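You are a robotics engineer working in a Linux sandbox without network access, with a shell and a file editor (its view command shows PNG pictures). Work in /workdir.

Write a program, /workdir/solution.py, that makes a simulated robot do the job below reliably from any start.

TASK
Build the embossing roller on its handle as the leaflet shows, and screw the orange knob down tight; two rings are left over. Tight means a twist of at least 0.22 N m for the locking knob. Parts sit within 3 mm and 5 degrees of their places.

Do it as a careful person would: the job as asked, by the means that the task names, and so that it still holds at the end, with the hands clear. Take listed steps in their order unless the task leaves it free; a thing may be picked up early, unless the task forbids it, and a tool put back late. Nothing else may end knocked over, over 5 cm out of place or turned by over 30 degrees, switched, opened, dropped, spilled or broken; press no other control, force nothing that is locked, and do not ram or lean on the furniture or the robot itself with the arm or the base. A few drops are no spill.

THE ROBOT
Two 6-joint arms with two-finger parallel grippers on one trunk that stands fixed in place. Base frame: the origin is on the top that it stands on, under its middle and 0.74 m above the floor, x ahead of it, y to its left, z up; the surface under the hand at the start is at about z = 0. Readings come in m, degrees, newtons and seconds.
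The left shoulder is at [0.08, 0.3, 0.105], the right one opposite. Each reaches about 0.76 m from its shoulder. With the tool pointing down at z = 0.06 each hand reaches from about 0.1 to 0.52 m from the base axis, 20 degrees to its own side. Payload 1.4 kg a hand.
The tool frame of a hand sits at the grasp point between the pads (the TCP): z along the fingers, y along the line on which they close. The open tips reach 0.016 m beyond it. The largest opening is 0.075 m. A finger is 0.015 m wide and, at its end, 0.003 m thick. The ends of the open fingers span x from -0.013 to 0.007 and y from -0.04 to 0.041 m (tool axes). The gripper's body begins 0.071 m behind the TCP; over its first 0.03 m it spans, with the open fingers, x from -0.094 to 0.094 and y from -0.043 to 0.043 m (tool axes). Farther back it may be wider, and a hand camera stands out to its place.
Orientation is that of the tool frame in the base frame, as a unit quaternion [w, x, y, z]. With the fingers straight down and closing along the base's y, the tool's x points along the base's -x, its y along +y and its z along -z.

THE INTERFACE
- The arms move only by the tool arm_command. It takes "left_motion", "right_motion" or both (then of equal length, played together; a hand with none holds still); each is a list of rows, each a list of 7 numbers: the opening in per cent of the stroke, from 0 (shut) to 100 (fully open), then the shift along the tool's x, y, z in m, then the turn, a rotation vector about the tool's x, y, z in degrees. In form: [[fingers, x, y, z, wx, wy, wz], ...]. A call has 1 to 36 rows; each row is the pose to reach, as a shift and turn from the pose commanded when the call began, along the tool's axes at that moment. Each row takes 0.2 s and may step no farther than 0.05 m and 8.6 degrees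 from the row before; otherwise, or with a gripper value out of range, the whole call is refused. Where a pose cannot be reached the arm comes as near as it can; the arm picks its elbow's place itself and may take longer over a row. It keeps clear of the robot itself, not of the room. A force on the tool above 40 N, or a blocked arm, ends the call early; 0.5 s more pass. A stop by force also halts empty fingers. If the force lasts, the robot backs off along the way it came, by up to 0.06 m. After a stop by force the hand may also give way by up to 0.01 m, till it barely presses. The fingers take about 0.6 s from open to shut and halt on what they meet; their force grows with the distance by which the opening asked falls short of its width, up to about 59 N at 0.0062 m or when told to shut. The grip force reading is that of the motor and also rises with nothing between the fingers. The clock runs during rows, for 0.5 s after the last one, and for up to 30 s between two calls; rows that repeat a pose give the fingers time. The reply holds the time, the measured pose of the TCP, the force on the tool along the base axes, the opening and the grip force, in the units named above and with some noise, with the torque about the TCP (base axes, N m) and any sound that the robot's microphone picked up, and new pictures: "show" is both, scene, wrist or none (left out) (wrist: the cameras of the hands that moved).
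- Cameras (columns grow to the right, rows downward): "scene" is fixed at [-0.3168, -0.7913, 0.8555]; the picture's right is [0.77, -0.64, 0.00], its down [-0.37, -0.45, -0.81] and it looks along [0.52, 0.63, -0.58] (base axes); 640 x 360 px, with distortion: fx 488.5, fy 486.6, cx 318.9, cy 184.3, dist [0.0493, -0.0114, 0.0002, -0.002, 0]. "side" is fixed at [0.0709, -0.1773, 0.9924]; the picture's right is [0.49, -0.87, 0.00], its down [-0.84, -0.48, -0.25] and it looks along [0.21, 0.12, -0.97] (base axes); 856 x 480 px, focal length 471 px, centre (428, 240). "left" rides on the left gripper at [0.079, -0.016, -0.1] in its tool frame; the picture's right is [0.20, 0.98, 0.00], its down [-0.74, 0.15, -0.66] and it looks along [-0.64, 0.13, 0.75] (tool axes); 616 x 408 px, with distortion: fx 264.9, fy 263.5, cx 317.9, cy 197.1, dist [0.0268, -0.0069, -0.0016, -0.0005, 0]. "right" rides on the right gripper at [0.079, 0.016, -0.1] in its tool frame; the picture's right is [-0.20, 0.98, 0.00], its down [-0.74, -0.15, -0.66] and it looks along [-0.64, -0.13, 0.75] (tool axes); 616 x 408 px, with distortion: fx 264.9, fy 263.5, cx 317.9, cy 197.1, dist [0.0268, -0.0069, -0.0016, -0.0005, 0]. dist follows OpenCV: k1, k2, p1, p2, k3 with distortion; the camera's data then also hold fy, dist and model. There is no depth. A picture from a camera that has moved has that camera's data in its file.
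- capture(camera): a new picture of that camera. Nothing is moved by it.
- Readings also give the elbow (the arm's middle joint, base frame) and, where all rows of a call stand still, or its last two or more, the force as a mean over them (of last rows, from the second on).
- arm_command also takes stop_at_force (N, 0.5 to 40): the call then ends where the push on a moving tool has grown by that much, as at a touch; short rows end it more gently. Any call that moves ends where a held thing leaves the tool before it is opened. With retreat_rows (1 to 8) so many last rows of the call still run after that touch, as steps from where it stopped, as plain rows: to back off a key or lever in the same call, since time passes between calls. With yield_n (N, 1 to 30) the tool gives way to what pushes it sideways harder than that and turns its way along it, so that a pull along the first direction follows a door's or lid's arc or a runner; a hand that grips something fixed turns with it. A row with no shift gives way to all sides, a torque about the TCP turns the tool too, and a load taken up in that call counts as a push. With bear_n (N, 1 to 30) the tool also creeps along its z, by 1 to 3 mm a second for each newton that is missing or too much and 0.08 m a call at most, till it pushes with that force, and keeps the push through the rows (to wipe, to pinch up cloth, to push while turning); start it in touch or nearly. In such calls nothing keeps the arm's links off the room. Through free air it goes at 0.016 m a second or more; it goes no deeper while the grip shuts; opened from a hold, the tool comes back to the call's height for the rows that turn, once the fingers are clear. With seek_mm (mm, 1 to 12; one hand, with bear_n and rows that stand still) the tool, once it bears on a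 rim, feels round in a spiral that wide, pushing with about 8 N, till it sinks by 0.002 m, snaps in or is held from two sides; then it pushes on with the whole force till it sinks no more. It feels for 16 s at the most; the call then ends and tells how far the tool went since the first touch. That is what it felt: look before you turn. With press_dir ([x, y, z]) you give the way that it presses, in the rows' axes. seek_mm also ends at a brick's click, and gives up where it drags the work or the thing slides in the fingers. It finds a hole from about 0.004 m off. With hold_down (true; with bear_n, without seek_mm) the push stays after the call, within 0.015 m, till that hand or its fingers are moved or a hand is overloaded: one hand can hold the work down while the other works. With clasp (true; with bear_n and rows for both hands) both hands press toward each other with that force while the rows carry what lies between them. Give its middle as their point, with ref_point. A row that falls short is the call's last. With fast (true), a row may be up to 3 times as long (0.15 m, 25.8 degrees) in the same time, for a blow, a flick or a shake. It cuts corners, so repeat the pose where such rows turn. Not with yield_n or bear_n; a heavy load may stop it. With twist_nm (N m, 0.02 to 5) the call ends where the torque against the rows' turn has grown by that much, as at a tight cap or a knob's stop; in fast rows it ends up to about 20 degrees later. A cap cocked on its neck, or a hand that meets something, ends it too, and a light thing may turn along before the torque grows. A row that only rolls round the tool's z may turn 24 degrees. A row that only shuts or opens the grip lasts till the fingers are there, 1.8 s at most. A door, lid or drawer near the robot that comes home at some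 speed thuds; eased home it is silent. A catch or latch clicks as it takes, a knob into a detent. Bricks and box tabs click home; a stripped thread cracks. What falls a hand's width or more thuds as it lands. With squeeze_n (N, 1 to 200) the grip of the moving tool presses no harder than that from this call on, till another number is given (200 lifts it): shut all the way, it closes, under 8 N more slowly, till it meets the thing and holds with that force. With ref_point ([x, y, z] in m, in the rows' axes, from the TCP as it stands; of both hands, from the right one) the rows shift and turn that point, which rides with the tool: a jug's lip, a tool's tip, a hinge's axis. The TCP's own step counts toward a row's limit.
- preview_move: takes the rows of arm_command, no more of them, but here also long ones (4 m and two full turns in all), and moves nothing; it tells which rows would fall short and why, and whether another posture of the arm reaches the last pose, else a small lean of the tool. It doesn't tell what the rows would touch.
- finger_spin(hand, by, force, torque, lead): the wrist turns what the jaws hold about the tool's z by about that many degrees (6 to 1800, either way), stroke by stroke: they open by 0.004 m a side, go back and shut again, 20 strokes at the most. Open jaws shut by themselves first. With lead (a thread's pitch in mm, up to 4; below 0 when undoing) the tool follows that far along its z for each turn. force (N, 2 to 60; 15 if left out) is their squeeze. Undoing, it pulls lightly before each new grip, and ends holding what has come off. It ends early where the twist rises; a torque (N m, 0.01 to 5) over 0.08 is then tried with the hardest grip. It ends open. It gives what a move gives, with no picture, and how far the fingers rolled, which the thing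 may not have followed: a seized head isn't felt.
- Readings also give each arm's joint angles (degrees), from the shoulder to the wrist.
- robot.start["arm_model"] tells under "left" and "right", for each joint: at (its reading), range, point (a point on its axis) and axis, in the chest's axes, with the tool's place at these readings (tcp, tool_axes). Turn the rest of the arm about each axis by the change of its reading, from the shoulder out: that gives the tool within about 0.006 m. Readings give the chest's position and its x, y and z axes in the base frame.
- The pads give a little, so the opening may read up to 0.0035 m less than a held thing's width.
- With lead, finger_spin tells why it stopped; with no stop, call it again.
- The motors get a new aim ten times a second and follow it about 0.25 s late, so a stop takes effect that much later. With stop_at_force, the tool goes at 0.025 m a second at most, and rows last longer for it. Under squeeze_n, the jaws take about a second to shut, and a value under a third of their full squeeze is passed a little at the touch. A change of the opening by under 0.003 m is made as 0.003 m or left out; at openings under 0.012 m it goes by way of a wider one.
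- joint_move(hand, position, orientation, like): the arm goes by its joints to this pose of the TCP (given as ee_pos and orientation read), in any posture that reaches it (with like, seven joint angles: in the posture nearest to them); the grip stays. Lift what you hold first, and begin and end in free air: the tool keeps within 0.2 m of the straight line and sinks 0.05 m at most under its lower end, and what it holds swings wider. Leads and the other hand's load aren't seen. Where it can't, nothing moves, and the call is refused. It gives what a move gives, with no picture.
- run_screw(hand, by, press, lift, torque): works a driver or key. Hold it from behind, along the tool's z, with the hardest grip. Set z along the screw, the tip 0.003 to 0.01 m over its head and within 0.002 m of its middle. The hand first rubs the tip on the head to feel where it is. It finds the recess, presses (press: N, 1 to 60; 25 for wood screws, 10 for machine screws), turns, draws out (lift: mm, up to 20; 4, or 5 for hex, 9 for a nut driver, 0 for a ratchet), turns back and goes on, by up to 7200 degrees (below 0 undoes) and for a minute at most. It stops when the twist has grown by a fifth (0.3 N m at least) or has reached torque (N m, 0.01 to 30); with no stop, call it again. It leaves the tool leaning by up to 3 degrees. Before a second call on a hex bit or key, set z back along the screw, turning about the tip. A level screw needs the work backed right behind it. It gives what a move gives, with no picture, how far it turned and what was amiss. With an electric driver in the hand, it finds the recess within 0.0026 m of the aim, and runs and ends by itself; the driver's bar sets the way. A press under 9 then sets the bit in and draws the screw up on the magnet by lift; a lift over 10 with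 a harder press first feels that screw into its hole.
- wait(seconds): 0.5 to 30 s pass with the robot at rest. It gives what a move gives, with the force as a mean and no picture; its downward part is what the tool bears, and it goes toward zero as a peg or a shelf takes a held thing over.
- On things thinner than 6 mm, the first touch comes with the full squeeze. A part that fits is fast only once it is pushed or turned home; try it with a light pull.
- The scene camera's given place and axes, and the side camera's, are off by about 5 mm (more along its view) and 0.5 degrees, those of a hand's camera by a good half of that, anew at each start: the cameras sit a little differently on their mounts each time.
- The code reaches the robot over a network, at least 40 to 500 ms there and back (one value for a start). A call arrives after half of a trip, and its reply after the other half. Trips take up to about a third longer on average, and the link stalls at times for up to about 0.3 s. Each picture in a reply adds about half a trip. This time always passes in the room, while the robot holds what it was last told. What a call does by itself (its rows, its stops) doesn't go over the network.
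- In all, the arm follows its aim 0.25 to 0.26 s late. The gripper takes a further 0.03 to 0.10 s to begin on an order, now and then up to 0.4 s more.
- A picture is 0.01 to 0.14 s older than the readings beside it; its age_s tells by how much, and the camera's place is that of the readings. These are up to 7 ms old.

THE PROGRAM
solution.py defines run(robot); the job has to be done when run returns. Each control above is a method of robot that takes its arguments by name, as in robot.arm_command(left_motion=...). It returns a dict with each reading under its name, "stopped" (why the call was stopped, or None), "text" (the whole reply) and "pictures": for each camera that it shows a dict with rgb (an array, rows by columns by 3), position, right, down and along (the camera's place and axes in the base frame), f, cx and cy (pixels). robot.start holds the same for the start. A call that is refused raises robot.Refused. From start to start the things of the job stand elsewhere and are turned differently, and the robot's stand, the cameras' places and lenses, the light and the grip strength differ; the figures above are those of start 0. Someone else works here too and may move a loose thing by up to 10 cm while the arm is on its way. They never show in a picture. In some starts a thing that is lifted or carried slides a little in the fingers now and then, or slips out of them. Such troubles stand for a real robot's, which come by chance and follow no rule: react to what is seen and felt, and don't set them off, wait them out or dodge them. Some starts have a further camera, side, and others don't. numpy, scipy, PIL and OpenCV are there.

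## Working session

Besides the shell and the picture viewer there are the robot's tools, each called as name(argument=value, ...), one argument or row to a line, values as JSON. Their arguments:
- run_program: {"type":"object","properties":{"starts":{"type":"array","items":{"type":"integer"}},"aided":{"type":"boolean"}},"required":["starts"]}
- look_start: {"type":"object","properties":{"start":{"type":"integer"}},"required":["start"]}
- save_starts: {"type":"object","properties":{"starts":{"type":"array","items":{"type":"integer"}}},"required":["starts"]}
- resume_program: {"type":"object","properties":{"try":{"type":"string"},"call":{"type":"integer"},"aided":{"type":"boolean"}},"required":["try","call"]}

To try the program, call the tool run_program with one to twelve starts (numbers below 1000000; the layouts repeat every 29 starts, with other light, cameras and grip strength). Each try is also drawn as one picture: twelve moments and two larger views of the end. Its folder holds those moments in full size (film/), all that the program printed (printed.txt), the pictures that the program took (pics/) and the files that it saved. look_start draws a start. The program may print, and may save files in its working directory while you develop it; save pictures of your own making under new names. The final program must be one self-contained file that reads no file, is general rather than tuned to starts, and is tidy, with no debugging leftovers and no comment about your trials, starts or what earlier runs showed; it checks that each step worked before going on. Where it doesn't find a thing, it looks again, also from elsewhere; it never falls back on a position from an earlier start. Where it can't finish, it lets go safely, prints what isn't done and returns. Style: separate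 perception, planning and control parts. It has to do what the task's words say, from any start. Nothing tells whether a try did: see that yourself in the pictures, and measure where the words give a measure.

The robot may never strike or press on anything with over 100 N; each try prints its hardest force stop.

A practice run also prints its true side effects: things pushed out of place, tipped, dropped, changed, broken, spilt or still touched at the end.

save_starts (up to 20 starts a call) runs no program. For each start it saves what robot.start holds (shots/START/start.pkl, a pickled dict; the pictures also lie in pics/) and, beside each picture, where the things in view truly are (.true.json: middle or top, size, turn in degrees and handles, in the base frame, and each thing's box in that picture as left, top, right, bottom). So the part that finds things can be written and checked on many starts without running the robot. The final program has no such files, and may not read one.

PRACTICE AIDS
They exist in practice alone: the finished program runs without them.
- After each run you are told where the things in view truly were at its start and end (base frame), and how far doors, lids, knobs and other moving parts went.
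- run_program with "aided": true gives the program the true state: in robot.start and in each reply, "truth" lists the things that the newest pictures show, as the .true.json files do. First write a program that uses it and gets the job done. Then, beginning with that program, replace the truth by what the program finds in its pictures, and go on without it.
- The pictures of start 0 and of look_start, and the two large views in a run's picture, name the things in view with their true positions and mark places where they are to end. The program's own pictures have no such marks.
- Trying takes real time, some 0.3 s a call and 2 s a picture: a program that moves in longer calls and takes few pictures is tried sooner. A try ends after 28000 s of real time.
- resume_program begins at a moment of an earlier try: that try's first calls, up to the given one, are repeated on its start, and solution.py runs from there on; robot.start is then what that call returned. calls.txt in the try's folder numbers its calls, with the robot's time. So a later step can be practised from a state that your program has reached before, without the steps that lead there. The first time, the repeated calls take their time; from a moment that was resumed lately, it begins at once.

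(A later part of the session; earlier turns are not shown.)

run_program(
  starts=[50,67,86,61,85,78,87,91,93,94,97,100],
  aided=true,
)

```text
start 50: the program ran to its end; ended at 1667 s after 702 calls; force stops 0; side effects: none; picture: runs/022_start50/film.png
truly, at the start (base frame, m): zigzag ring middle [0.264, -0.055, 0.005], turned 105.0 degrees; spacer ring middle [0.178, -0.013, 0.005], turned 145.0 degrees; stitch ring middle [0.371, -0.194, 0.005], turned 2.0 degrees; pearl ring middle [0.448, 0.115, 0.006], turned -102.0 degrees; fluted ring middle [0.46, 0.015, 0.01], turned -126.0 degrees; pearl ring middle [0.282, -0.143, 0.006], turned -129.0 degrees; stitch ring middle [0.304, 0.042, 0.005], turned -25.0 degrees; spacer ring middle [0.48, -0.056, 0.005], turned 26.0 degrees; zigzag ring middle [0.229, 0.194, 0.005], turned 51.0 degrees; locking knob middle [0.234, -0.22, 0.012], turned -126.0 degrees; rope ring middle [0.445, -0.224, 0.006], turned 63.0 degrees; l-letter tile middle [0.404, 0.396, 0.011], turned -97.0 degrees; rope ring middle [0.449, 0.197, 0.006], turned 100.0 degrees; y-letter tile middle [0.338, 0.396, 0.011], turned 179.0 degrees; y-letter tile middle [0.464, 0.393, 0.011], turned 98.0 degrees; i-letter tile middle [0.4, 0.448, 0.011], turned 178.0 degrees
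truly, at the end (base frame, m): zigzag ring middle [0.385, -0.01, 0.092], turned 97.0 degrees; spacer ring middle [0.385, -0.01, 0.101], turned 167.0 degrees; stitch ring middle [0.385, -0.01, 0.11], turned 21.0 degrees; pearl ring middle [0.385, -0.01, 0.121], turned -124.0 degrees; fluted ring middle [0.385, -0.01, 0.137], turned -160.0 degrees; pearl ring middle [0.385, -0.01, 0.153], turned -126.0 degrees; stitch ring middle [0.385, -0.01, 0.163], turned -36.0 degrees; spacer ring middle [0.385, -0.01, 0.172], turned 59.0 degrees; zigzag ring middle [0.385, -0.01, 0.182], turned 13.0 degrees; locking knob middle [0.385, -0.01, 0.199], turned -108.0 degrees; h-letter tile middle [0.272, 0.392, 0.011], turned -89.0 degrees; v-letter tile middle [0.277, 0.45, 0.011], turned 93.0 degrees; y-letter tile middle [0.338, 0.396, 0.011], turned 179.0 degrees; b-letter tile middle [0.338, 0.45, 0.011], turned -97.0 degrees; l-letter tile middle [0.404, 0.396, 0.011], turned -97.0 degrees; i-letter tile middle [0.4, 0.448, 0.011], turned 178.0 degrees
The roller is built and its knob is tight.

start 67: the program ran to its end; ended at 2517 s after 1238 calls; force stops 0; side effects: none; picture: runs/022_start67/film.png
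truly, at the start (base frame, m): zigzag ring middle [0.228, -0.121, 0.005], turned -106.0 degrees; spacer ring middle [0.127, -0.011, 0.005], turned 142.0 degrees; stitch ring middle [0.259, -0.196, 0.005], turned -98.0 degrees; pearl ring middle [0.315, 0.09, 0.006], turned 170.0 degrees; fluted ring middle [0.446, 0.046, 0.01], turned -135.0 degrees; pearl ring middle [0.138, -0.099, 0.006], turned -34.0 degrees; stitch ring middle [0.232, -0.001, 0.005], turned -14.0 degrees; spacer ring middle [0.454, -0.152, 0.005], turned -3.0 degrees; zigzag ring middle [0.239, 0.207, 0.005], turned 18.0 degrees; locking knob middle [0.392, -0.111, 0.012], turned 102.0 degrees; y-letter tile middle [0.414, 0.343, 0.011], turned 98.0 degrees; l-letter tile middle [0.354, 0.346, 0.011], turned -97.0 degrees; rope ring middle [0.395, -0.274, 0.006], turned 63.0 degrees; p-letter tile middle [0.419, 0.398, 0.011], turned 0.0 degrees; i-letter tile middle [0.35, 0.398, 0.011], turned 178.0 degrees; y-letter tile middle [0.288, 0.346, 0.011], turned 179.0 degrees
truly, at the end (base frame, m): zigzag ring middle [0.335, -0.06, 0.092], turned -90.0 degrees; spacer ring middle [0.335, -0.06, 0.101], turned 84.0 degrees; stitch ring middle [0.335, -0.06, 0.163], turned -59.0 degrees; pearl ring middle [0.335, -0.06, 0.121], turned 153.0 degrees; fluted ring middle [0.335, -0.06, 0.137], turned 156.0 degrees; pearl ring middle [0.335, -0.06, 0.153], turned -10.0 degrees; stitch ring middle [0.336, -0.06, 0.11], turned -34.0 degrees; spacer ring middle [0.335, -0.06, 0.172], turned -25.0 degrees; zigzag ring middle [0.335, -0.06, 0.182], turned -25.0 degrees; locking knob middle [0.335, -0.06, 0.198], turned 133.0 degrees; b-letter tile middle [0.288, 0.4, 0.011], turned -97.0 degrees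; i-letter tile middle [0.35, 0.398, 0.011], turned 178.0 degrees; y-letter tile middle [0.288, 0.346, 0.011], turned 179.0 degrees; v-letter tile middle [0.227, 0.4, 0.011], turned 93.0 degrees; l-letter tile middle [0.354, 0.346, 0.011], turned -97.0 degrees; h-letter tile middle [0.222, 0.342, 0.011], turned -89.0 degrees
The roller is built and its knob is tight.

start 86: the program ran to its end; ended at 1652 s after 753 calls; force stops 0; side effects: none; picture: runs/022_start86/film.png
truly, at the start (base frame, m): zigzag ring middle [0.296, -0.14, 0.005], turned 71.0 degrees; spacer ring middle [0.138, -0.013, 0.005], turned -73.0 degrees; stitch ring middle [0.302, -0.218, 0.005], turned 177.0 degrees; pearl ring middle [0.186, 0.121, 0.006], turned 178.0 degrees; fluted ring middle [0.419, 0.074, 0.01], turned 68.0 degrees; pearl ring middle [0.196, -0.21, 0.006], turned 108.0 degrees; stitch ring middle [0.321, 0.033, 0.005], turned -31.0 degrees; spacer ring middle [0.445, -0.047, 0.005], turned 0.0 degrees; zigzag ring middle [0.368, 0.248, 0.005], turned -85.0 degrees; locking knob middle [0.216, -0.106, 0.012], turned 131.0 degrees; y-letter tile middle [0.414, 0.343, 0.011], turned 98.0 degrees; rope ring middle [0.395, -0.274, 0.006], turned 63.0 degrees; l-letter tile middle [0.354, 0.346, 0.011], turned -97.0 degrees; p-letter tile middle [0.419, 0.398, 0.011], turned 0.0 degrees; i-letter tile middle [0.35, 0.398, 0.011], turned 178.0 degrees; y-letter tile middle [0.288, 0.346, 0.011], turned 179.0 degrees
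truly, at the end (base frame, m): zigzag ring middle [0.335, -0.06, 0.182], turned 43.0 degrees; spacer ring middle [0.335, -0.06, 0.101], turned -49.0 degrees; stitch ring middle [0.335, -0.06, 0.163], turned -163.0 degrees; pearl ring middle [0.335, -0.06, 0.121], turned 142.0 degrees; fluted ring middle [0.335, -0.06, 0.137], turned 45.0 degrees; pearl ring middle [0.335, -0.06, 0.153], turned 109.0 degrees; stitch ring middle [0.335, -0.06, 0.11], turned -10.0 degrees; spacer ring middle [0.335, -0.06, 0.172], turned -5.0 degrees; zigzag ring middle [0.335, -0.06, 0.092], turned -133.0 degrees; locking knob middle [0.335, -0.06, 0.198], turned 103.0 degrees; b-letter tile middle [0.288, 0.4, 0.011], turned -97.0 degrees; y-letter tile middle [0.288, 0.346, 0.011], turned 179.0 degrees; v-letter tile middle [0.227, 0.4, 0.011], turned 93.0 degrees; i-letter tile middle [0.35, 0.398, 0.011], turned 178.0 degrees; h-letter tile middle [0.222, 0.342, 0.011], turned -89.0 degrees; l-letter tile middle [0.354, 0.346, 0.011], turned -97.0 degrees
The roller is built and its knob is tight.

start 61: the program ran to its end; ended at 1724 s after 729 calls; force stops 0; side effects: none; picture: runs/022_start61/film.png
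truly, at the start (base frame, m): zigzag ring middle [0.27, -0.039, 0.005], turned 18.0 degrees; spacer ring middle [0.226, 0.061, 0.005], turned 115.0 degrees; stitch ring middle [0.232, -0.217, 0.005], turned -53.0 degrees; pearl ring middle [0.361, 0.193, 0.006], turned 24.0 degrees; fluted ring middle [0.474, 0.097, 0.01], turned -148.0 degrees; pearl ring middle [0.177, -0.049, 0.006], turned 108.0 degrees; stitch ring middle [0.377, 0.08, 0.005], turned -14.0 degrees; spacer ring middle [0.488, -0.012, 0.005], turned 65.0 degrees; zigzag ring middle [0.238, 0.286, 0.005], turned -140.0 degrees; locking knob middle [0.092, -0.089, 0.012], turned 84.0 degrees; rope ring middle [0.445, -0.224, 0.006], turned 63.0 degrees; l-letter tile middle [0.404, 0.396, 0.011], turned -97.0 degrees; rope ring middle [0.449, 0.197, 0.006], turned 100.0 degrees; y-letter tile middle [0.338, 0.396, 0.011], turned 179.0 degrees; y-letter tile middle [0.464, 0.393, 0.011], turned 98.0 degrees; i-letter tile middle [0.4, 0.448, 0.011], turned 178.0 degrees
truly, at the end (base frame, m): zigzag ring middle [0.385, -0.009, 0.092], turned 6.0 degrees; spacer ring middle [0.385, -0.01, 0.101], turned 90.0 degrees; stitch ring middle [0.385, -0.01, 0.163], turned -27.0 degrees; pearl ring middle [0.385, -0.01, 0.153], turned -2.0 degrees; fluted ring middle [0.385, -0.009, 0.137], turned -166.0 degrees; pearl ring middle [0.385, -0.009, 0.121], turned 134.0 degrees; stitch ring middle [0.385, -0.009, 0.11], turned 15.0 degrees; spacer ring middle [0.385, -0.01, 0.172], turned 61.0 degrees; zigzag ring middle [0.385, -0.01, 0.182], turned -136.0 degrees; locking knob middle [0.385, -0.01, 0.198], turned 123.0 degrees; h-letter tile middle [0.272, 0.392, 0.011], turned -89.0 degrees; v-letter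 tile middle [0.277, 0.45, 0.011], turned 93.0 degrees; y-letter tile middle [0.338, 0.396, 0.011], turned 179.0 degrees; b-letter tile middle [0.338, 0.45, 0.011], turned -97.0 degrees; l-letter tile middle [0.404, 0.396, 0.011], turned -97.0 degrees; i-letter tile middle [0.4, 0.448, 0.011], turned 178.0 degrees
The roller is built and its knob is tight.

start 85: the program ran to its end; ended at 1340 s after 651 calls; force stops 0; side effects: none; picture: runs/022_start85/film.png
truly, at the start (base frame, m): zigzag ring middle [0.3, -0.082, 0.005], turned 55.0 degrees; spacer ring middle [0.162, 0.139, 0.005], turned 95.0 degrees; stitch ring middle [0.295, -0.194, 0.005], turned 15.0 degrees; pearl ring middle [0.234, 0.328, 0.006], turned 21.0 degrees; fluted ring middle [0.38, 0.166, 0.01], turned -152.0 degrees; pearl ring middle [0.203, -0.083, 0.006], turned -13.0 degrees; stitch ring middle [0.293, 0.14, 0.005], turned -174.0 degrees; spacer ring middle [0.376, -0.061, 0.005], turned 98.0 degrees; zigzag ring middle [0.062, 0.136, 0.005], turned -40.0 degrees; locking knob middle [0.227, 0.022, 0.012], turned -26.0 degrees; rope ring middle [0.399, 0.247, 0.006], turned 100.0 degrees; rope ring middle [0.395, -0.174, 0.006], turned 63.0 degrees; y-letter tile middle [0.414, 0.443, 0.011], turned 98.0 degrees; l-letter tile middle [0.354, 0.446, 0.011], turned -97.0 degrees; y-letter tile middle [0.288, 0.446, 0.011], turned 179.0 degrees; p-letter tile middle [0.419, 0.498, 0.011], turned 0.0 degrees
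truly, at the end (base frame, m): zigzag ring middle [0.335, 0.04, 0.092], turned 63.0 degrees; spacer ring middle [0.335, 0.04, 0.172], turned 59.0 degrees; stitch ring middle [0.335, 0.04, 0.163], turned 36.0 degrees; pearl ring middle [0.335, 0.04, 0.153], turned 10.0 degrees; fluted ring middle [0.335, 0.04, 0.137], turned -175.0 degrees; pearl ring middle [0.335, 0.04, 0.121], turned -7.0 degrees; stitch ring middle [0.335, 0.04, 0.11], turned -168.0 degrees; spacer ring middle [0.335, 0.04, 0.101], turned 109.0 degrees; zigzag ring middle [0.335, 0.04, 0.182], turned -144.0 degrees; locking knob middle [0.335, 0.04, 0.198], turned -62.0 degrees; y-letter tile middle [0.288, 0.446, 0.011], turned 179.0 degrees; h-letter tile middle [0.222, 0.442, 0.011], turned -89.0 degrees; l-letter tile middle [0.354, 0.446, 0.011], turned -97.0 degrees; b-letter tile middle [0.288, 0.5, 0.011], turned -97.0 degrees; v-letter tile middle [0.227, 0.5, 0.011], turned 93.0 degrees; i-letter tile middle [0.35, 0.498, 0.011], turned 178.0 degrees
The roller is built and its knob is tight.

start 78: the program ran to its end; ended at 1310 s after 640 calls; force stops 0; side effects: none; picture: runs/022_start78/film.png
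truly, at the start (base frame, m): zigzag ring middle [0.342, -0.114, 0.005], turned -52.0 degrees; spacer ring middle [0.383, 0.121, 0.005], turned 114.0 degrees; stitch ring middle [0.281, -0.227, 0.005], turned 109.0 degrees; pearl ring middle [0.407, 0.291, 0.006], turned 67.0 degrees; fluted ring middle [0.326, 0.051, 0.01], turned -86.0 degrees; pearl ring middle [0.258, -0.093, 0.006], turned -54.0 degrees; stitch ring middle [0.458, 0.102, 0.005], turned 151.0 degrees; spacer ring middle [0.44, -0.064, 0.005], turned -1.0 degrees; zigzag ring middle [0.307, 0.224, 0.005], turned 48.0 degrees; locking knob middle [0.301, -0.019, 0.012], turned -170.0 degrees; l-letter tile middle [0.404, 0.396, 0.011], turned -97.0 degrees; rope ring middle [0.445, -0.224, 0.006], turned 63.0 degrees; rope ring middle [0.449, 0.197, 0.006], turned 100.0 degrees; y-letter tile middle [0.338, 0.396, 0.011], turned 179.0 degrees; y-letter tile middle [0.464, 0.393, 0.011], turned 98.0 degrees; i-letter tile middle [0.4, 0.448, 0.011], turned 178.0 degrees
truly, at the end (base frame, m): zigzag ring middle [0.385, -0.01, 0.092], turned -48.0 degrees; spacer ring middle [0.385, -0.01, 0.172], turned 88.0 degrees; stitch ring middle [0.385, -0.01, 0.163], turned 163.0 degrees; pearl ring middle [0.385, -0.01, 0.121], turned 22.0 degrees; fluted ring middle [0.385, -0.01, 0.137], turned -88.0 degrees; pearl ring middle [0.385, -0.01, 0.153], turned -61.0 degrees; stitch ring middle [0.385, -0.01, 0.11], turned 132.0 degrees; spacer ring middle [0.385, -0.01, 0.101], turned 59.0 degrees; zigzag ring middle [0.385, -0.01, 0.182], turned 25.0 degrees; locking knob middle [0.385, -0.01, 0.198], turned -173.0 degrees; h-letter tile middle [0.272, 0.392, 0.011], turned -89.0 degrees; v-letter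 tile middle [0.277, 0.45, 0.011], turned 93.0 degrees; y-letter tile middle [0.338, 0.396, 0.011], turned 179.0 degrees; b-letter tile middle [0.338, 0.45, 0.011], turned -97.0 degrees; l-letter tile middle [0.404, 0.396, 0.011], turned -97.0 degrees; i-letter tile middle [0.4, 0.448, 0.011], turned 178.0 degrees
The roller is built and its knob is tight.

start 87: the program ran to its end; ended at 1297 s after 581 calls; force stops 0; side effects: none; picture: runs/022_start87/film.png
truly, at the start (base frame, m): zigzag ring middle [0.362, -0.143, 0.005], turned 32.0 degrees; spacer ring middle [0.261, 0.094, 0.005], turned 97.0 degrees; stitch ring middle [0.242, -0.246, 0.005], turned -2.0 degrees; pearl ring middle [0.436, 0.278, 0.006], turned -29.0 degrees; fluted ring middle [0.478, 0.118, 0.01], turned 127.0 degrees; pearl ring middle [0.129, -0.121, 0.006], turned 123.0 degrees; stitch ring middle [0.352, 0.097, 0.005], turned -166.0 degrees; spacer ring middle [0.44, -0.106, 0.005], turned 146.0 degrees; zigzag ring middle [0.29, 0.235, 0.005], turned -5.0 degrees; locking knob middle [0.297, 0.004, 0.012], turned -50.0 degrees; rope ring middle [0.445, -0.224, 0.006], turned 63.0 degrees; l-letter tile middle [0.404, 0.396, 0.011], turned -97.0 degrees; rope ring middle [0.449, 0.197, 0.006], turned 100.0 degrees; y-letter tile middle [0.338, 0.396, 0.011], turned 179.0 degrees; y-letter tile middle [0.464, 0.393, 0.011], turned 98.0 degrees; i-letter tile middle [0.4, 0.448, 0.011], turned 178.0 degrees
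truly, at the end (base frame, m): zigzag ring middle [0.385, -0.011, 0.092], turned 42.0 degrees; spacer ring middle [0.385, -0.01, 0.101], turned 95.0 degrees; stitch ring middle [0.385, -0.01, 0.163], turned 56.0 degrees; pearl ring middle [0.385, -0.01, 0.121], turned -72.0 degrees; fluted ring middle [0.385, -0.01, 0.137], turned 101.0 degrees; pearl ring middle [0.385, -0.01, 0.153], turned 155.0 degrees; stitch ring middle [0.385, -0.01, 0.11], turned -168.0 degrees; spacer ring middle [0.385, -0.01, 0.172], turned 153.0 degrees; zigzag ring middle [0.385, -0.009, 0.182], turned -39.0 degrees; locking knob middle [0.385, -0.01, 0.198], turned -100.0 degrees; h-letter tile middle [0.272, 0.392, 0.011], turned -89.0 degrees; v-letter tile middle [0.277, 0.45, 0.011], turned 93.0 degrees; y-letter tile middle [0.338, 0.396, 0.011], turned 179.0 degrees; b-letter tile middle [0.338, 0.45, 0.011], turned -97.0 degrees; l-letter tile middle [0.404, 0.396, 0.011], turned -97.0 degrees; i-letter tile middle [0.4, 0.448, 0.011], turned 178.0 degrees
The roller is built and its knob is tight.

start 91: the program ran to its end; ended at 1831 s after 804 calls; force stops 0; side effects: none; picture: runs/022_start91/film.png
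truly, at the start (base frame, m): zigzag ring middle [0.266, -0.055, 0.005], turned -147.0 degrees; spacer ring middle [0.225, 0.096, 0.005], turned 107.0 degrees; stitch ring middle [0.35, -0.189, 0.005], turned -133.0 degrees; pearl ring middle [0.36, 0.181, 0.006], turned -137.0 degrees; fluted ring middle [0.465, 0.09, 0.01], turned -128.0 degrees; pearl ring middle [0.173, -0.13, 0.006], turned 20.0 degrees; stitch ring middle [0.354, 0.092, 0.005], turned 23.0 degrees; spacer ring middle [0.432, -0.144, 0.005], turned -176.0 degrees; zigzag ring middle [0.258, 0.202, 0.005], turned -24.0 degrees; locking knob middle [0.268, 0.015, 0.012], turned 83.0 degrees; rope ring middle [0.445, -0.224, 0.006], turned 63.0 degrees; l-letter tile middle [0.404, 0.396, 0.011], turned -97.0 degrees; rope ring middle [0.449, 0.197, 0.006], turned 100.0 degrees; y-letter tile middle [0.338, 0.396, 0.011], turned 179.0 degrees; y-letter tile middle [0.464, 0.393, 0.011], turned 98.0 degrees; i-letter tile middle [0.4, 0.448, 0.011], turned 178.0 degrees
truly, at the end (base frame, m): zigzag ring middle [0.385, -0.01, 0.092], turned -159.0 degrees; spacer ring middle [0.385, -0.01, 0.172], turned 73.0 degrees; stitch ring middle [0.385, -0.01, 0.11], turned -113.0 degrees; pearl ring middle [0.385, -0.009, 0.121], turned -164.0 degrees; fluted ring middle [0.385, -0.009, 0.137], turned -144.0 degrees; pearl ring middle [0.385, -0.009, 0.153], turned 15.0 degrees; stitch ring middle [0.385, -0.01, 0.163], turned 31.0 degrees; spacer ring middle [0.385, -0.009, 0.101], turned -162.0 degrees; zigzag ring middle [0.385, -0.01, 0.182], turned -18.0 degrees; locking knob middle [0.385, -0.01, 0.198], turned 80.0 degrees; h-letter tile middle [0.272, 0.392, 0.011], turned -89.0 degrees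; v-letter tile middle [0.277, 0.45, 0.011], turned 93.0 degrees; y-letter tile middle [0.338, 0.396, 0.011], turned 179.0 degrees; b-letter tile middle [0.338, 0.45, 0.011], turned -97.0 degrees; l-letter tile middle [0.404, 0.396, 0.011], turned -97.0 degrees; i-letter tile middle [0.4, 0.448, 0.011], turned 178.0 degrees
The roller is built and its knob is tight.

start 93: the program ran to its end; ended at 1323 s after 569 calls; force stops 0; side effects: none; picture: runs/022_start93/film.png
truly, at the start (base frame, m): zigzag ring middle [0.19, 0.027, 0.005], turned 87.0 degrees; spacer ring middle [0.263, 0.197, 0.005], turned 107.0 degrees; stitch ring middle [0.281, -0.173, 0.005], turned -68.0 degrees; pearl ring middle [0.242, 0.335, 0.006], turned 8.0 degrees; fluted ring middle [0.385, 0.141, 0.01], turned -100.0 degrees; pearl ring middle [0.188, -0.085, 0.006], turned -129.0 degrees; stitch ring middle [0.245, 0.098, 0.005], turned -104.0 degrees; spacer ring middle [0.432, -0.053, 0.005], turned -127.0 degrees; zigzag ring middle [0.158, 0.144, 0.005], turned 25.0 degrees; locking knob middle [0.298, -0.248, 0.012], turned 162.0 degrees; rope ring middle [0.399, 0.247, 0.006], turned 100.0 degrees; rope ring middle [0.395, -0.174, 0.006], turned 63.0 degrees; y-letter tile middle [0.414, 0.443, 0.011], turned 98.0 degrees; l-letter tile middle [0.354, 0.446, 0.011], turned -97.0 degrees; y-letter tile middle [0.288, 0.446, 0.011], turned 179.0 degrees; p-letter tile middle [0.419, 0.498, 0.011], turned 0.0 degrees
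truly, at the end (base frame, m): zigzag ring middle [0.335, 0.04, 0.092], turned 65.0 degrees; spacer ring middle [0.335, 0.04, 0.172], turned 88.0 degrees; stitch ring middle [0.335, 0.04, 0.163], turned -40.0 degrees; pearl ring middle [0.335, 0.04, 0.153], turned -9.0 degrees; fluted ring middle [0.335, 0.04, 0.137], turned -120.0 degrees; pearl ring middle [0.335, 0.04, 0.121], turned -102.0 degrees; stitch ring middle [0.335, 0.04, 0.11], turned -103.0 degrees; spacer ring middle [0.335, 0.04, 0.101], turned -110.0 degrees; zigzag ring middle [0.335, 0.04, 0.182], turned -10.0 degrees; locking knob middle [0.335, 0.04, 0.198], turned 157.0 degrees; y-letter tile middle [0.288, 0.446, 0.011], turned 179.0 degrees; h-letter tile middle [0.222, 0.442, 0.011], turned -89.0 degrees; b-letter tile middle [0.288, 0.5, 0.011], turned -97.0 degrees; v-letter tile middle [0.227, 0.5, 0.011], turned 93.0 degrees; l-letter tile middle [0.354, 0.446, 0.011], turned -97.0 degrees; i-letter tile middle [0.35, 0.498, 0.011], turned 178.0 degrees
The roller is built and its knob is tight.

start 94: the program ran to its end; ended at 1420 s after 670 calls; force stops 0; side effects: none; picture: runs/022_start94/film.png
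truly, at the start (base frame, m): zigzag ring middle [0.309, -0.087, 0.005], turned -163.0 degrees; spacer ring middle [0.24, 0.225, 0.005], turned 110.0 degrees; stitch ring middle [0.284, -0.193, 0.005], turned -32.0 degrees; pearl ring middle [0.232, 0.362, 0.006], turned -51.0 degrees; fluted ring middle [0.394, 0.154, 0.01], turned -128.0 degrees; pearl ring middle [0.206, 0.078, 0.006], turned -11.0 degrees; stitch ring middle [0.314, 0.169, 0.005], turned 72.0 degrees; spacer ring middle [0.374, -0.077, 0.005], turned -27.0 degrees; zigzag ring middle [0.121, 0.194, 0.005], turned 28.0 degrees; locking knob middle [0.18, -0.138, 0.012], turned -67.0 degrees; rope ring middle [0.399, 0.247, 0.006], turned 100.0 degrees; rope ring middle [0.395, -0.174, 0.006], turned 63.0 degrees; y-letter tile middle [0.414, 0.443, 0.011], turned 98.0 degrees; l-letter tile middle [0.354, 0.446, 0.011], turned -97.0 degrees; y-letter tile middle [0.288, 0.446, 0.011], turned 179.0 degrees; p-letter tile middle [0.419, 0.498, 0.011], turned 0.0 degrees
truly, at the end (base frame, m): zigzag ring middle [0.335, 0.039, 0.092], turned -166.0 degrees; spacer ring middle [0.335, 0.04, 0.101], turned 89.0 degrees; stitch ring middle [0.335, 0.04, 0.163], turned -8.0 degrees; pearl ring middle [0.335, 0.04, 0.153], turned -157.0 degrees; fluted ring middle [0.335, 0.04, 0.137], turned -155.0 degrees; pearl ring middle [0.335, 0.04, 0.121], turned -29.0 degrees; stitch ring middle [0.335, 0.04, 0.11], turned 56.0 degrees; spacer ring middle [0.335, 0.04, 0.172], turned -15.0 degrees; zigzag ring middle [0.335, 0.04, 0.182], turned -50.0 degrees; locking knob middle [0.335, 0.04, 0.198], turned -58.0 degrees; y-letter tile middle [0.288, 0.446, 0.011], turned 179.0 degrees; h-letter tile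 middle [0.222, 0.442, 0.011], turned -89.0 degrees; l-letter tile middle [0.354, 0.446, 0.011], turned -97.0 degrees; b-letter tile middle [0.288, 0.5, 0.011], turned -97.0 degrees; v-letter tile middle [0.227, 0.5, 0.011], turned 93.0 degrees; i-letter tile middle [0.35, 0.498, 0.011], turned 178.0 degrees
The roller is built and its knob is tight.

start 97: the program ran to its end; ended at 1408 s after 571 calls; force stops 0; side effects: none; picture: runs/022_start97/film.png
truly, at the start (base frame, m): zigzag ring middle [0.357, -0.109, 0.005], turned -79.0 degrees; spacer ring middle [0.301, 0.062, 0.005], turned 155.0 degrees; stitch ring middle [0.245, -0.205, 0.005], turned 18.0 degrees; pearl ring middle [0.352, 0.127, 0.006], turned 14.0 degrees; fluted ring middle [0.489, 0.086, 0.01], turned -80.0 degrees; pearl ring middle [0.326, -0.209, 0.006], turned 149.0 degrees; stitch ring middle [0.419, 0.089, 0.005], turned -88.0 degrees; spacer ring middle [0.465, -0.141, 0.005], turned -79.0 degrees; zigzag ring middle [0.186, 0.102, 0.005], turned 38.0 degrees; locking knob middle [0.281, -0.064, 0.012], turned 166.0 degrees; rope ring middle [0.445, -0.224, 0.006], turned 63.0 degrees; l-letter tile middle [0.404, 0.396, 0.011], turned -97.0 degrees; rope ring middle [0.449, 0.197, 0.006], turned 100.0 degrees; y-letter tile middle [0.338, 0.396, 0.011], turned 179.0 degrees; y-letter tile middle [0.464, 0.393, 0.011], turned 98.0 degrees; i-letter tile middle [0.4, 0.448, 0.011], turned 178.0 degrees
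truly, at the end (base frame, m): zigzag ring middle [0.385, -0.01, 0.092], turned -82.0 degrees; spacer ring middle [0.385, -0.01, 0.101], turned 153.0 degrees; stitch ring middle [0.385, -0.01, 0.163], turned 43.0 degrees; pearl ring middle [0.385, -0.01, 0.121], turned 0.0 degrees; fluted ring middle [0.385, -0.01, 0.137], turned -101.0 degrees; pearl ring middle [0.385, -0.01, 0.153], turned 169.0 degrees; stitch ring middle [0.385, -0.01, 0.11], turned -93.0 degrees; spacer ring middle [0.385, -0.01, 0.172], turned -59.0 degrees; zigzag ring middle [0.385, -0.01, 0.182], turned -17.0 degrees; locking knob middle [0.385, -0.01, 0.198], turned 142.0 degrees; h-letter tile middle [0.272, 0.392, 0.011], turned -89.0 degrees; v-letter tile middle [0.277, 0.45, 0.011], turned 93.0 degrees; y-letter tile middle [0.338, 0.396, 0.011], turned 179.0 degrees; b-letter tile middle [0.338, 0.45, 0.011], turned -97.0 degrees; l-letter tile middle [0.404, 0.396, 0.011], turned -97.0 degrees; i-letter tile middle [0.4, 0.448, 0.011], turned 178.0 degrees
The roller is built and its knob is tight.

start 100: the program ran to its end; ended at 1697 s after 698 calls; force stops 0; side effects: none; picture: runs/022_start100/film.png
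truly, at the start (base frame, m): zigzag ring middle [0.377, -0.137, 0.005], turned 103.0 degrees; spacer ring middle [0.27, 0.098, 0.005], turned 102.0 degrees; stitch ring middle [0.281, -0.219, 0.005], turned -162.0 degrees; pearl ring middle [0.316, 0.228, 0.006], turned -3.0 degrees; fluted ring middle [0.441, 0.124, 0.01], turned 106.0 degrees; pearl ring middle [0.258, -0.136, 0.006], turned -88.0 degrees; stitch ring middle [0.361, 0.136, 0.005], turned -55.0 degrees; spacer ring middle [0.463, -0.108, 0.005], turned 21.0 degrees; zigzag ring middle [0.19, 0.051, 0.005], turned -38.0 degrees; locking knob middle [0.277, -0.022, 0.012], turned -74.0 degrees; rope ring middle [0.445, -0.224, 0.006], turned 63.0 degrees; l-letter tile middle [0.404, 0.396, 0.011], turned -97.0 degrees; rope ring middle [0.449, 0.197, 0.006], turned 100.0 degrees; y-letter tile middle [0.338, 0.396, 0.011], turned 179.0 degrees; y-letter tile middle [0.464, 0.393, 0.011], turned 98.0 degrees; i-letter tile middle [0.4, 0.448, 0.011], turned 178.0 degrees
truly, at the end (base frame, m): zigzag ring middle [0.385, -0.01, 0.092], turned 115.0 degrees; spacer ring middle [0.385, -0.01, 0.101], turned 99.0 degrees; stitch ring middle [0.385, -0.01, 0.163], turned -143.0 degrees; pearl ring middle [0.385, -0.01, 0.121], turned -34.0 degrees; fluted ring middle [0.385, -0.01, 0.137], turned 105.0 degrees; pearl ring middle [0.385, -0.01, 0.153], turned -89.0 degrees; stitch ring middle [0.385, -0.01, 0.11], turned -74.0 degrees; spacer ring middle [0.385, -0.01, 0.172], turned 32.0 degrees; zigzag ring middle [0.385, -0.01, 0.182], turned -20.0 degrees; locking knob middle [0.385, -0.01, 0.198], turned -79.0 degrees; h-letter tile middle [0.272, 0.392, 0.011], turned -89.0 degrees; v-letter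 tile middle [0.277, 0.45, 0.011], turned 93.0 degrees; y-letter tile middle [0.338, 0.396, 0.011], turned 179.0 degrees; b-letter tile middle [0.338, 0.45, 0.011], turned -97.0 degrees; l-letter tile middle [0.404, 0.396, 0.011], turned -97.0 degrees; i-letter tile middle [0.4, 0.448, 0.011], turned 178.0 degrees
The roller is built and its knob is tight.
```

```bash
cd /workdir/dev; python3 summ.py 022 | cut -c1-900
```

```text
022_start100 parts12 zigzR:2/2 spacL:2/2 stitL:1/4 pearL:1/3 flutL <262:BLOCKED [ 0.3905 -0.00> <276:BLOCKED [ 0.3863 -0.00>:1/11 pearR:2/2 stitR:1/3 spacR:1/2 zigzR <437:NOT BETWEEN FINGERS> zigzR <440:NOT SEEN> parts4 zigzL:2/4 knobL gap0.0108 gap0.0007 <698:END> strokes 27 tight 7 0.51 0.53 0.62
022_start50 parts12 flutL(s20p16c1.9) setdown zigzR <89:NOT SEATED slid> setdown zigzR <141:BLOCKED [ 0.382  -0.00>:2/4 spacL:2/1 stitR:2/2 pearL:1/2 flutL:1/2 pearR:2/2 stitL:1/3 spacR <446:NOT SEATED slid> setdown spacL:1/2 zigzL:1/2 knobL gap0.0105 <689:None ["left hand out of reach, approached as far as the arm can: row 1> gap0.0007 <702:END> strokes 27 tight 2 0.46 0.64
022_start61 parts12 zigzR <46:NOT BETWEEN FINGERS> zigzR:1/3 spacR:2/3 stitL:2/2 pearL:2/4 flutL:1/4 pearL:1/3 stitL <332:NOT BETWEEN FINGERS> stitL <335:NOT SEEN> parts6 stitR:1/3 spacR spacR:2/5 zigzL:1/3 knobL gap0.0106 gap0.0009 <729:END> strokes 26 tight 7 0.5 0.54 0.59
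022_start67 parts12 knobR(s-40p16c1.7) setdown zigzL:2/5 spacR <147:NOT SEATED slid> setdown spacR:2/2 stitR <243:BLOCKED [ 0.3255 -0.05>:1/5 pearL:1/3 flutL <329:NOT SEATED slid> setdown flutR:2/2 pearL:2/3 stitR:1/2 spacL <486:None ["left hand out of reach, approached as far as the arm can: row 1> <491:None ["left hand out of reach, approached as far as the arm can: row 1> <498:None ["left hand out of reach, approached as far as the arm can: row 1> <503:NOT BETWEEN FINGERS> spacL <506:NOT SEEN> spacL spacL spacL <549:None ["left hand out of reach, approached as far as the arm can: row 2> <557:None ["left hand out of reach, approached as far as the arm can: row 1> spacL spacL <581:None ["left hand out of reach, approached as far as the arm can: row 1> <597:None ["left hand out of reach, approached as far as the arm can: row 1> <605:None ["left hand out of reach, approached as far as the
022_start78 parts13 spacR(s-50p16c2.0) setdown zigzR:1/6 spacL <111:NOT SEEN> spacR:3/3 stitL:1/4 pearL:1/4 flutL:2/3 pearR:1/2 stitR:1/3 parts5 spacL:1/2 zigzL:1/2 knobR gap0.0100 gap0.0007 <640:END> strokes 18 tight 10 0.37 0.51 0.57
022_start85 parts12 zigzR:1/3 spacR:1/3 stitL:1/2 pearL:2/2 flutL:2/2 pearL(s-50p28c1.5):1/2 stitR:1/2 spacR:2/3 zigzR:2/2 knobL gap0.0102 <645:None ['left hand out of reach, approached as far as the arm can: row 6> gap7.198e <651:END> strokes 30 tight 38 0.07 0.42 0.57
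022_start86 parts12 zigzL:2/3 spacL:2/4 stitL:1/3 pearR:2/3 flutL <270:BLOCKED [ 0.3213 -0.05> <281:BLOCKED [ 0.319  -0.04> <292:BLOCKED [ 0.3206 -0.04> <316:BLOCKED [ 0.3165 -0.04> <340:BLOCKED [ 0.3292 -0.05> <342:NOT SEATED slid> setdown flutL:2/3 pearL:2/5 stitR:2/2 spacR:1/3 zigzR:1/2 knobL gap0.0101 gap0.0007 <753:END> strokes 26 tight 2 0.47 0.66
022_start87 parts12 zigzR:1/1 spacL:2/2 stitL:1/3 pearL:1/2 flutL:1/2 pearL:2/2 stitR:2/2 spacR:1/2 zigzL:2/2 knobL gap0.0105 gap0.0006 <581:END> strokes 27 tight 2 0.49 0.56
022_start91 parts12 zigzR <46:NOT BETWEEN FINGERS> zigzR:2/3 spacR:1/6 stitR:1/4 pearL <238:BLOCKED [ 0.3833 -0.00> <249:BLOCKED [0.3814 0.0003>:2/9 flutL <315:BLOCKED [ 0.3835 -0.00> <326:BLOCKED [0.3809 0.0014>:2/7 pearL <380:NOT SEATED slid> setdown pearR:1/4 stitL:1/3 spacR <520:NOT SEATED slid> setdown spacL <555:NOT SEATED slid> setdown spacL:1/3 zigzL:1/3 knobL gap0.0105 gap0.0013 <804:END> strokes 24 tight 4 0.55 0.53 0.57
022_start93 parts12 zigzR:2/2 spacR:1/2 stitL:1/2 pearL:2/2 flutL:2/2 pearL:1/2 stitR:1/2 spacL:1/4 zigzR:2/2 knobR gap0.0091 <556:None ["right hand out of reach, approached as far as the arm can: row > gap0.0003 <569:END> strokes 22 tight 2 0.52 0.69
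022_start94 parts12 zigzR <36:NOT SEEN> zigzR:2/6 spacR <98:NOT SEEN> spacR:2/2 stitL:1/1 pearR:1/2 flutL:1/2 pearL:2/3 stitR:2/2 parts5 spacR:1/3 zigzR(s30p35c2.1) <455:None ["right hand out of reach, approached as far as the arm can: row > <457:None ["right hand out of reach, approached as far as the arm can: row > <459:None ["right hand out of reach, approached as far as the arm can: row > <464:NOT BETWEEN FINGERS> zigzL(s50p10c5.5) setdown zigzL:1/2 knobL gap0.0098 gap0.0002 <670:END> strokes 19 tight 4 0.53 0.54 0.6
022_start97 parts12 zigzR:1/3 spacL:1/2 stitL:1/1 pearL:1/2 flutL:1/2 pearR:1/2 stitL:2/2 spacR:1/2 zigzR <353:NOT SEEN> zigzR <356:None ["right hand out of reach, approached as far as the arm can: row > <359:None ["right hand out of reach, approached as far as the arm can: row > <361:None ["right hand out of reach, approached as far as the arm can: row > <366:NOT BETWEEN FINGERS> zigzR:1/3 knobR gap0.0094 gap0.0015 <571:END> strokes 24 tight 3 0.41 0.55 0.58
```

View /workdir/runs/022_start67/film.png

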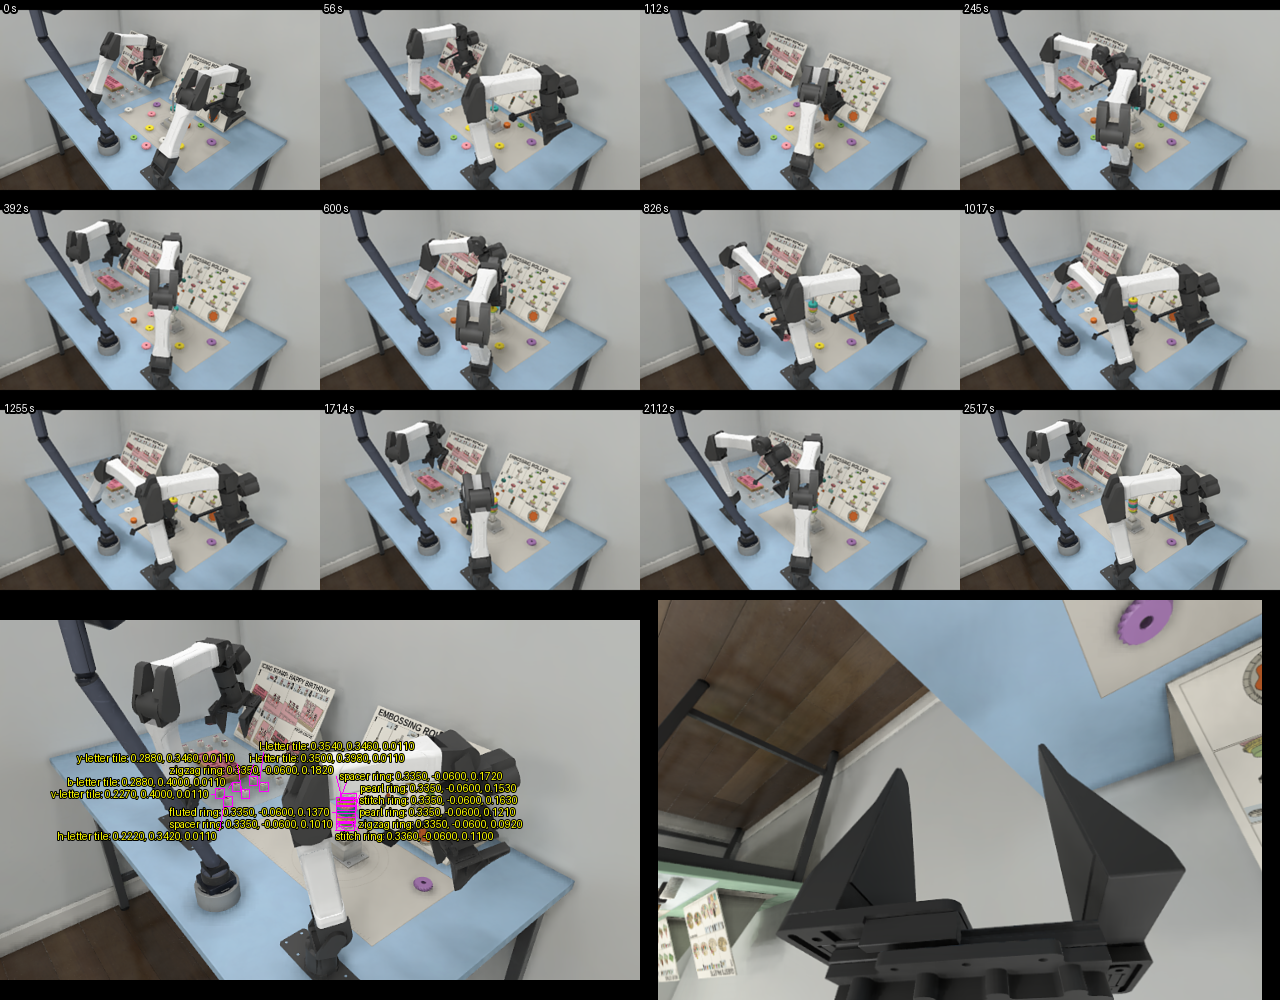

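```bash
cd /workdir/runs; awk -F'[][ ]' '$2>=478 && $2<=640' 022_start67/dev.txt | grep -v '] sink' | cut -c1-330 | head -70; cd ../dev; python3 summ.py 022_start67 | sed -E 's/<[0-9]+:None[^>]*>/OOR/g'
```

```text
[478 t951] move right err [-0.3659 -2.839   3.9736] [-0.17 -0.53 -0.42 -0.14  0.65 -0.18]
[479 t955] move left err [-1.5537 -0.679   2.7786] [ 0.28 -0.52  0.38 -0.43  0.23 -0.15]
[480 t956] seen [ 0.4882 -4.6126]
[481 t958] slide left err [-0.2227  1.5638 -0.4736] F [-0.8  0.7  1.4]
[482 t962] settle [ 2.0304  0.0334 -6.512 ]
[483 t965] settle [0.8509 1.241  1.4244]
[486 t968]    reply: arm_command None ["left hand out of reach, approached as far as the arm can: row 1 (row 1: the arm would meet the robot's body; short by 0.003 m and 0.0 degrees)"]
[489 t970] touch z 13.45 miss [-17.3045   0.6104]
[491 t975]    reply: arm_command None ["left hand out of reach, approached as far as the arm can: row 11 (row 11: the arm would meet the robot's body; short by 0.009 m and 1.0 degrees)"]
[496 t980] touch z 23.53 miss [-22.4554   0.4209]
[498 t984]    reply: arm_command None ["left hand out of reach, approached as far as the arm can: row 10 (row 10: the arm would meet the robot's body; short by 0.004 m and 0.0 degrees)"]
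[503 t989] NOT BETWEEN FINGERS
[504 t992] slide left err [-0.428  -2.2113 -5.9802] F [-0.6  2.6 -1.7]
[504 t992] pick spacer [ 0.1329 -0.1715] left -20 28 0.6417
[505 t997] move left err [-1.5856  1.3596 -1.7856] [ 0.26 -0.21  0.68 -0.35  0.32  0.16]
[506 t998] new part spacer [ 0.1606 -0.1896]
[506 t998] NOT SEEN
[506 t998] pick spacer [ 0.1606 -0.1896] left 20 28 0.6727
[507 t1004] move left err [-0.9388 -0.3454  2.484 ] [ 0.05 -0.7   0.75 -0.74 -0.27 -0.25]
[508 t1005] seen [-3.7142 -3.0987]
[509 t1007] slide left err [ 0.1572 -0.1241 -0.2704] F [ 0.2 -0.5  1.1]
[510 t1010] settle [ 3.9987  1.0637 -3.435 ]
[511 t1013] settle [0.0227 0.2326 0.6168]
[516 t1018] touch z 16.08 miss [-19.4257  -0.3395]
[525 t1030] touch z 13.22 miss [-0.2149  0.0852]
[527 t1033] width 0 ahead 2.028
[529 t1037] slide left err [ 0.0589 -1.1053  4.396 ] F [-0.1  0.  -2.3]
[529 t1037] pick spacer [ 0.1471 -0.1769] left -30 28 0.7042
[530 t1043] move left err [-1.1551 -1.6011  2.4751] [ 0.25 -0.23 -0.08 -0.24  0.25  0.15]
[531 t1044] seen [ 14.6177 -13.1992]
[531 t1044] pick spacer [ 0.1617 -0.1901] left 20 28 0.6777
[532 t1050] move left err [-0.0221 -0.9973  6.6298] [ 0.07 -0.06 -1.33  1.14  0.14 -0.06]
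[533 t1051] seen [-4.4351 -2.5579]
[534 t1053] slide left err [-1.0775  0.6529  5.5656] F [ 0.6 -0.3  2.1]
[535 t1056] settle [  5.9522  -0.6928 -11.0541]
[536 t1060] settle [1.611  0.9015 2.8662]
[543 t1069] touch z 12.84 miss [-14.9198  -1.2122]
[549 t1078]    reply: arm_command None ["left hand out of reach, approached as far as the arm can: row 2 (row 2: the arm would meet the robot's body; short by 0.003 m and 0.0 degrees)"]
[552 t1080] touch z 16.06 miss [-8.0609  0.2621]
[557 t1088]    reply: arm_command None ["left hand out of reach, approached as far as the arm can: row 1 (row 1: the arm would meet the robot's body; short by 0.003 m and 0.0 degrees)"]
[560 t1091] touch z 10.76 miss [5.0948 0.318 ]
[566 t1099] touch z 12.98 miss [-3.6893  0.1132]
[569 t1106] slide left err [ 0.1772  1.2938 -3.3661] F [ 0.1  0.5 -2. ]
[569 t1106] pick spacer [ 0.1478 -0.1782] left -30 28 0.7138
[570 t1112] move left err [-0.3393  0.8465 -7.1742] [-0.03  0.28  1.1  -1.01 -0.15 -0.06]
[571 t1113] seen [ 14.3889 -11.9127]
[571 t1113] pick spacer [ 0.1622 -0.1901] left 20 28 0.6786
[572 t1119] move left err [-0.7098  1.9895  0.2484] [ 0.08  0.26 -0.68  1.19  0.15  0.14]
[573 t1120] seen [-5.0187 -2.6102]
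[574 t1122] slide left err [ 0.9939 -0.1086  1.9082] F [ 0.6 -0.1  1.4]
[575 t1125] settle [ 4.7478  1.1795 -6.4636]
[576 t1128] settle [-0.1815 -0.6783 -0.3746]
[581 t1133]    reply: arm_command None ["left hand out of reach, approached as far as the arm can: row 1 (row 1: the arm would meet the robot's body; short by 0.004 m and 0.0 degrees)"]
[584 t1136] touch z 11.75 miss [-12.6566  -0.5305]
[590 t1145] touch z 15.01 miss [-8.2943 -0.1665]
[597 t1155]    reply: arm_command None ["left hand out of reach, approached as far as the arm can: row 1 (row 1: the arm would meet the robot's body; short by 0.004 m and 0.0 degrees)"]
[600 t1157] touch z 10.77 miss [4.6825 0.2892]
[605 t1165]    reply: arm_command None ["left hand out of reach, approached as far as the arm can: row 1 (row 1: the arm would meet the robot's body; short by 0.004 m and 0.0 degrees)"]
[608 t1168] touch z 14.36 miss [-4.7987 -0.1957]
[611 t1175] slide left err [ 0.2405  1.6899 -7.4501] F [ 0.  -0.5 -2.3]
[611 t1175] pick spacer [ 0.1466 -0.1774] left -30 28 0.7072
[612 t1180] move left err [ 0.261   0.3181 -8.42  ] [-0.01  0.62  0.8  -0.88  0.04 -0.15]
[613 t1181] seen [ 15.314  -12.7063]
[613 t1181] pick spacer [ 0.1619 -0.1901] left 20 28 0.6783
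[614 t1187] move left err [-0.8059  2.0349 -3.6182] [-0.05  0.37 -0.02  0.48 -0.35 -0.25]
[615 t1188] seen [-4.7854 -2.6163]
[616 t1190] slide left err [-0.13   -1.0621 -0.2935] F [ 0.2 -0.4  1.4]
[617 t1194] settle [ 4.0783  1.1705 -4.4673]
[618 t1196] settle [ 0.3747 -0.5686  0.4266]
[624 t1203] touch z 12.12 miss [-12.764    0.7087]
022_start67 parts12 knobR(s-40p16c1.7) setdown zigzL:2/5 spacR <147:NOT SEATED slid> setdown spacR:2/2 stitR <243:BLOCKED [ 0.3255 -0.05>:1/5 pearL:1/3 flutL <329:NOT SEATED slid> setdown flutR:2/2 pearL:2/3 stitR:1/2 spacL OOR OOR OOR <503:NOT BETWEEN FINGERS> spacL <506:NOT SEEN> spacL spacL spacL OOR OOR spacL spacL OOR OOR OOR spacL spacL OOR spacL <662:HITCH Traceback (most > parts5 spacL OOR <793:BLOCKED [ 0.315  -0.04> <805:BLOCKED [ 0.3201 -0.05> <820:BLOCKED [ 0.3245 -0.05> <844:BLOCKED [ 0.3116 -0.04> <862:BLOCKED [ 0.3259 -0.05> <864:NOT SEATED slid> setdown spacR <909:NOT SEATED slid> setdown spacR <943:NOT SEATED slid> setdown spacR <976:NOT SEATED slid> setdown spacR <1008:NOT SEATED slid> setdown spacR:1/2 zigzR:2/2 knobR gap0.0096 gap0.0004 <1238:END> strokes 19 tight 3 0.42 0.54 0.65
```

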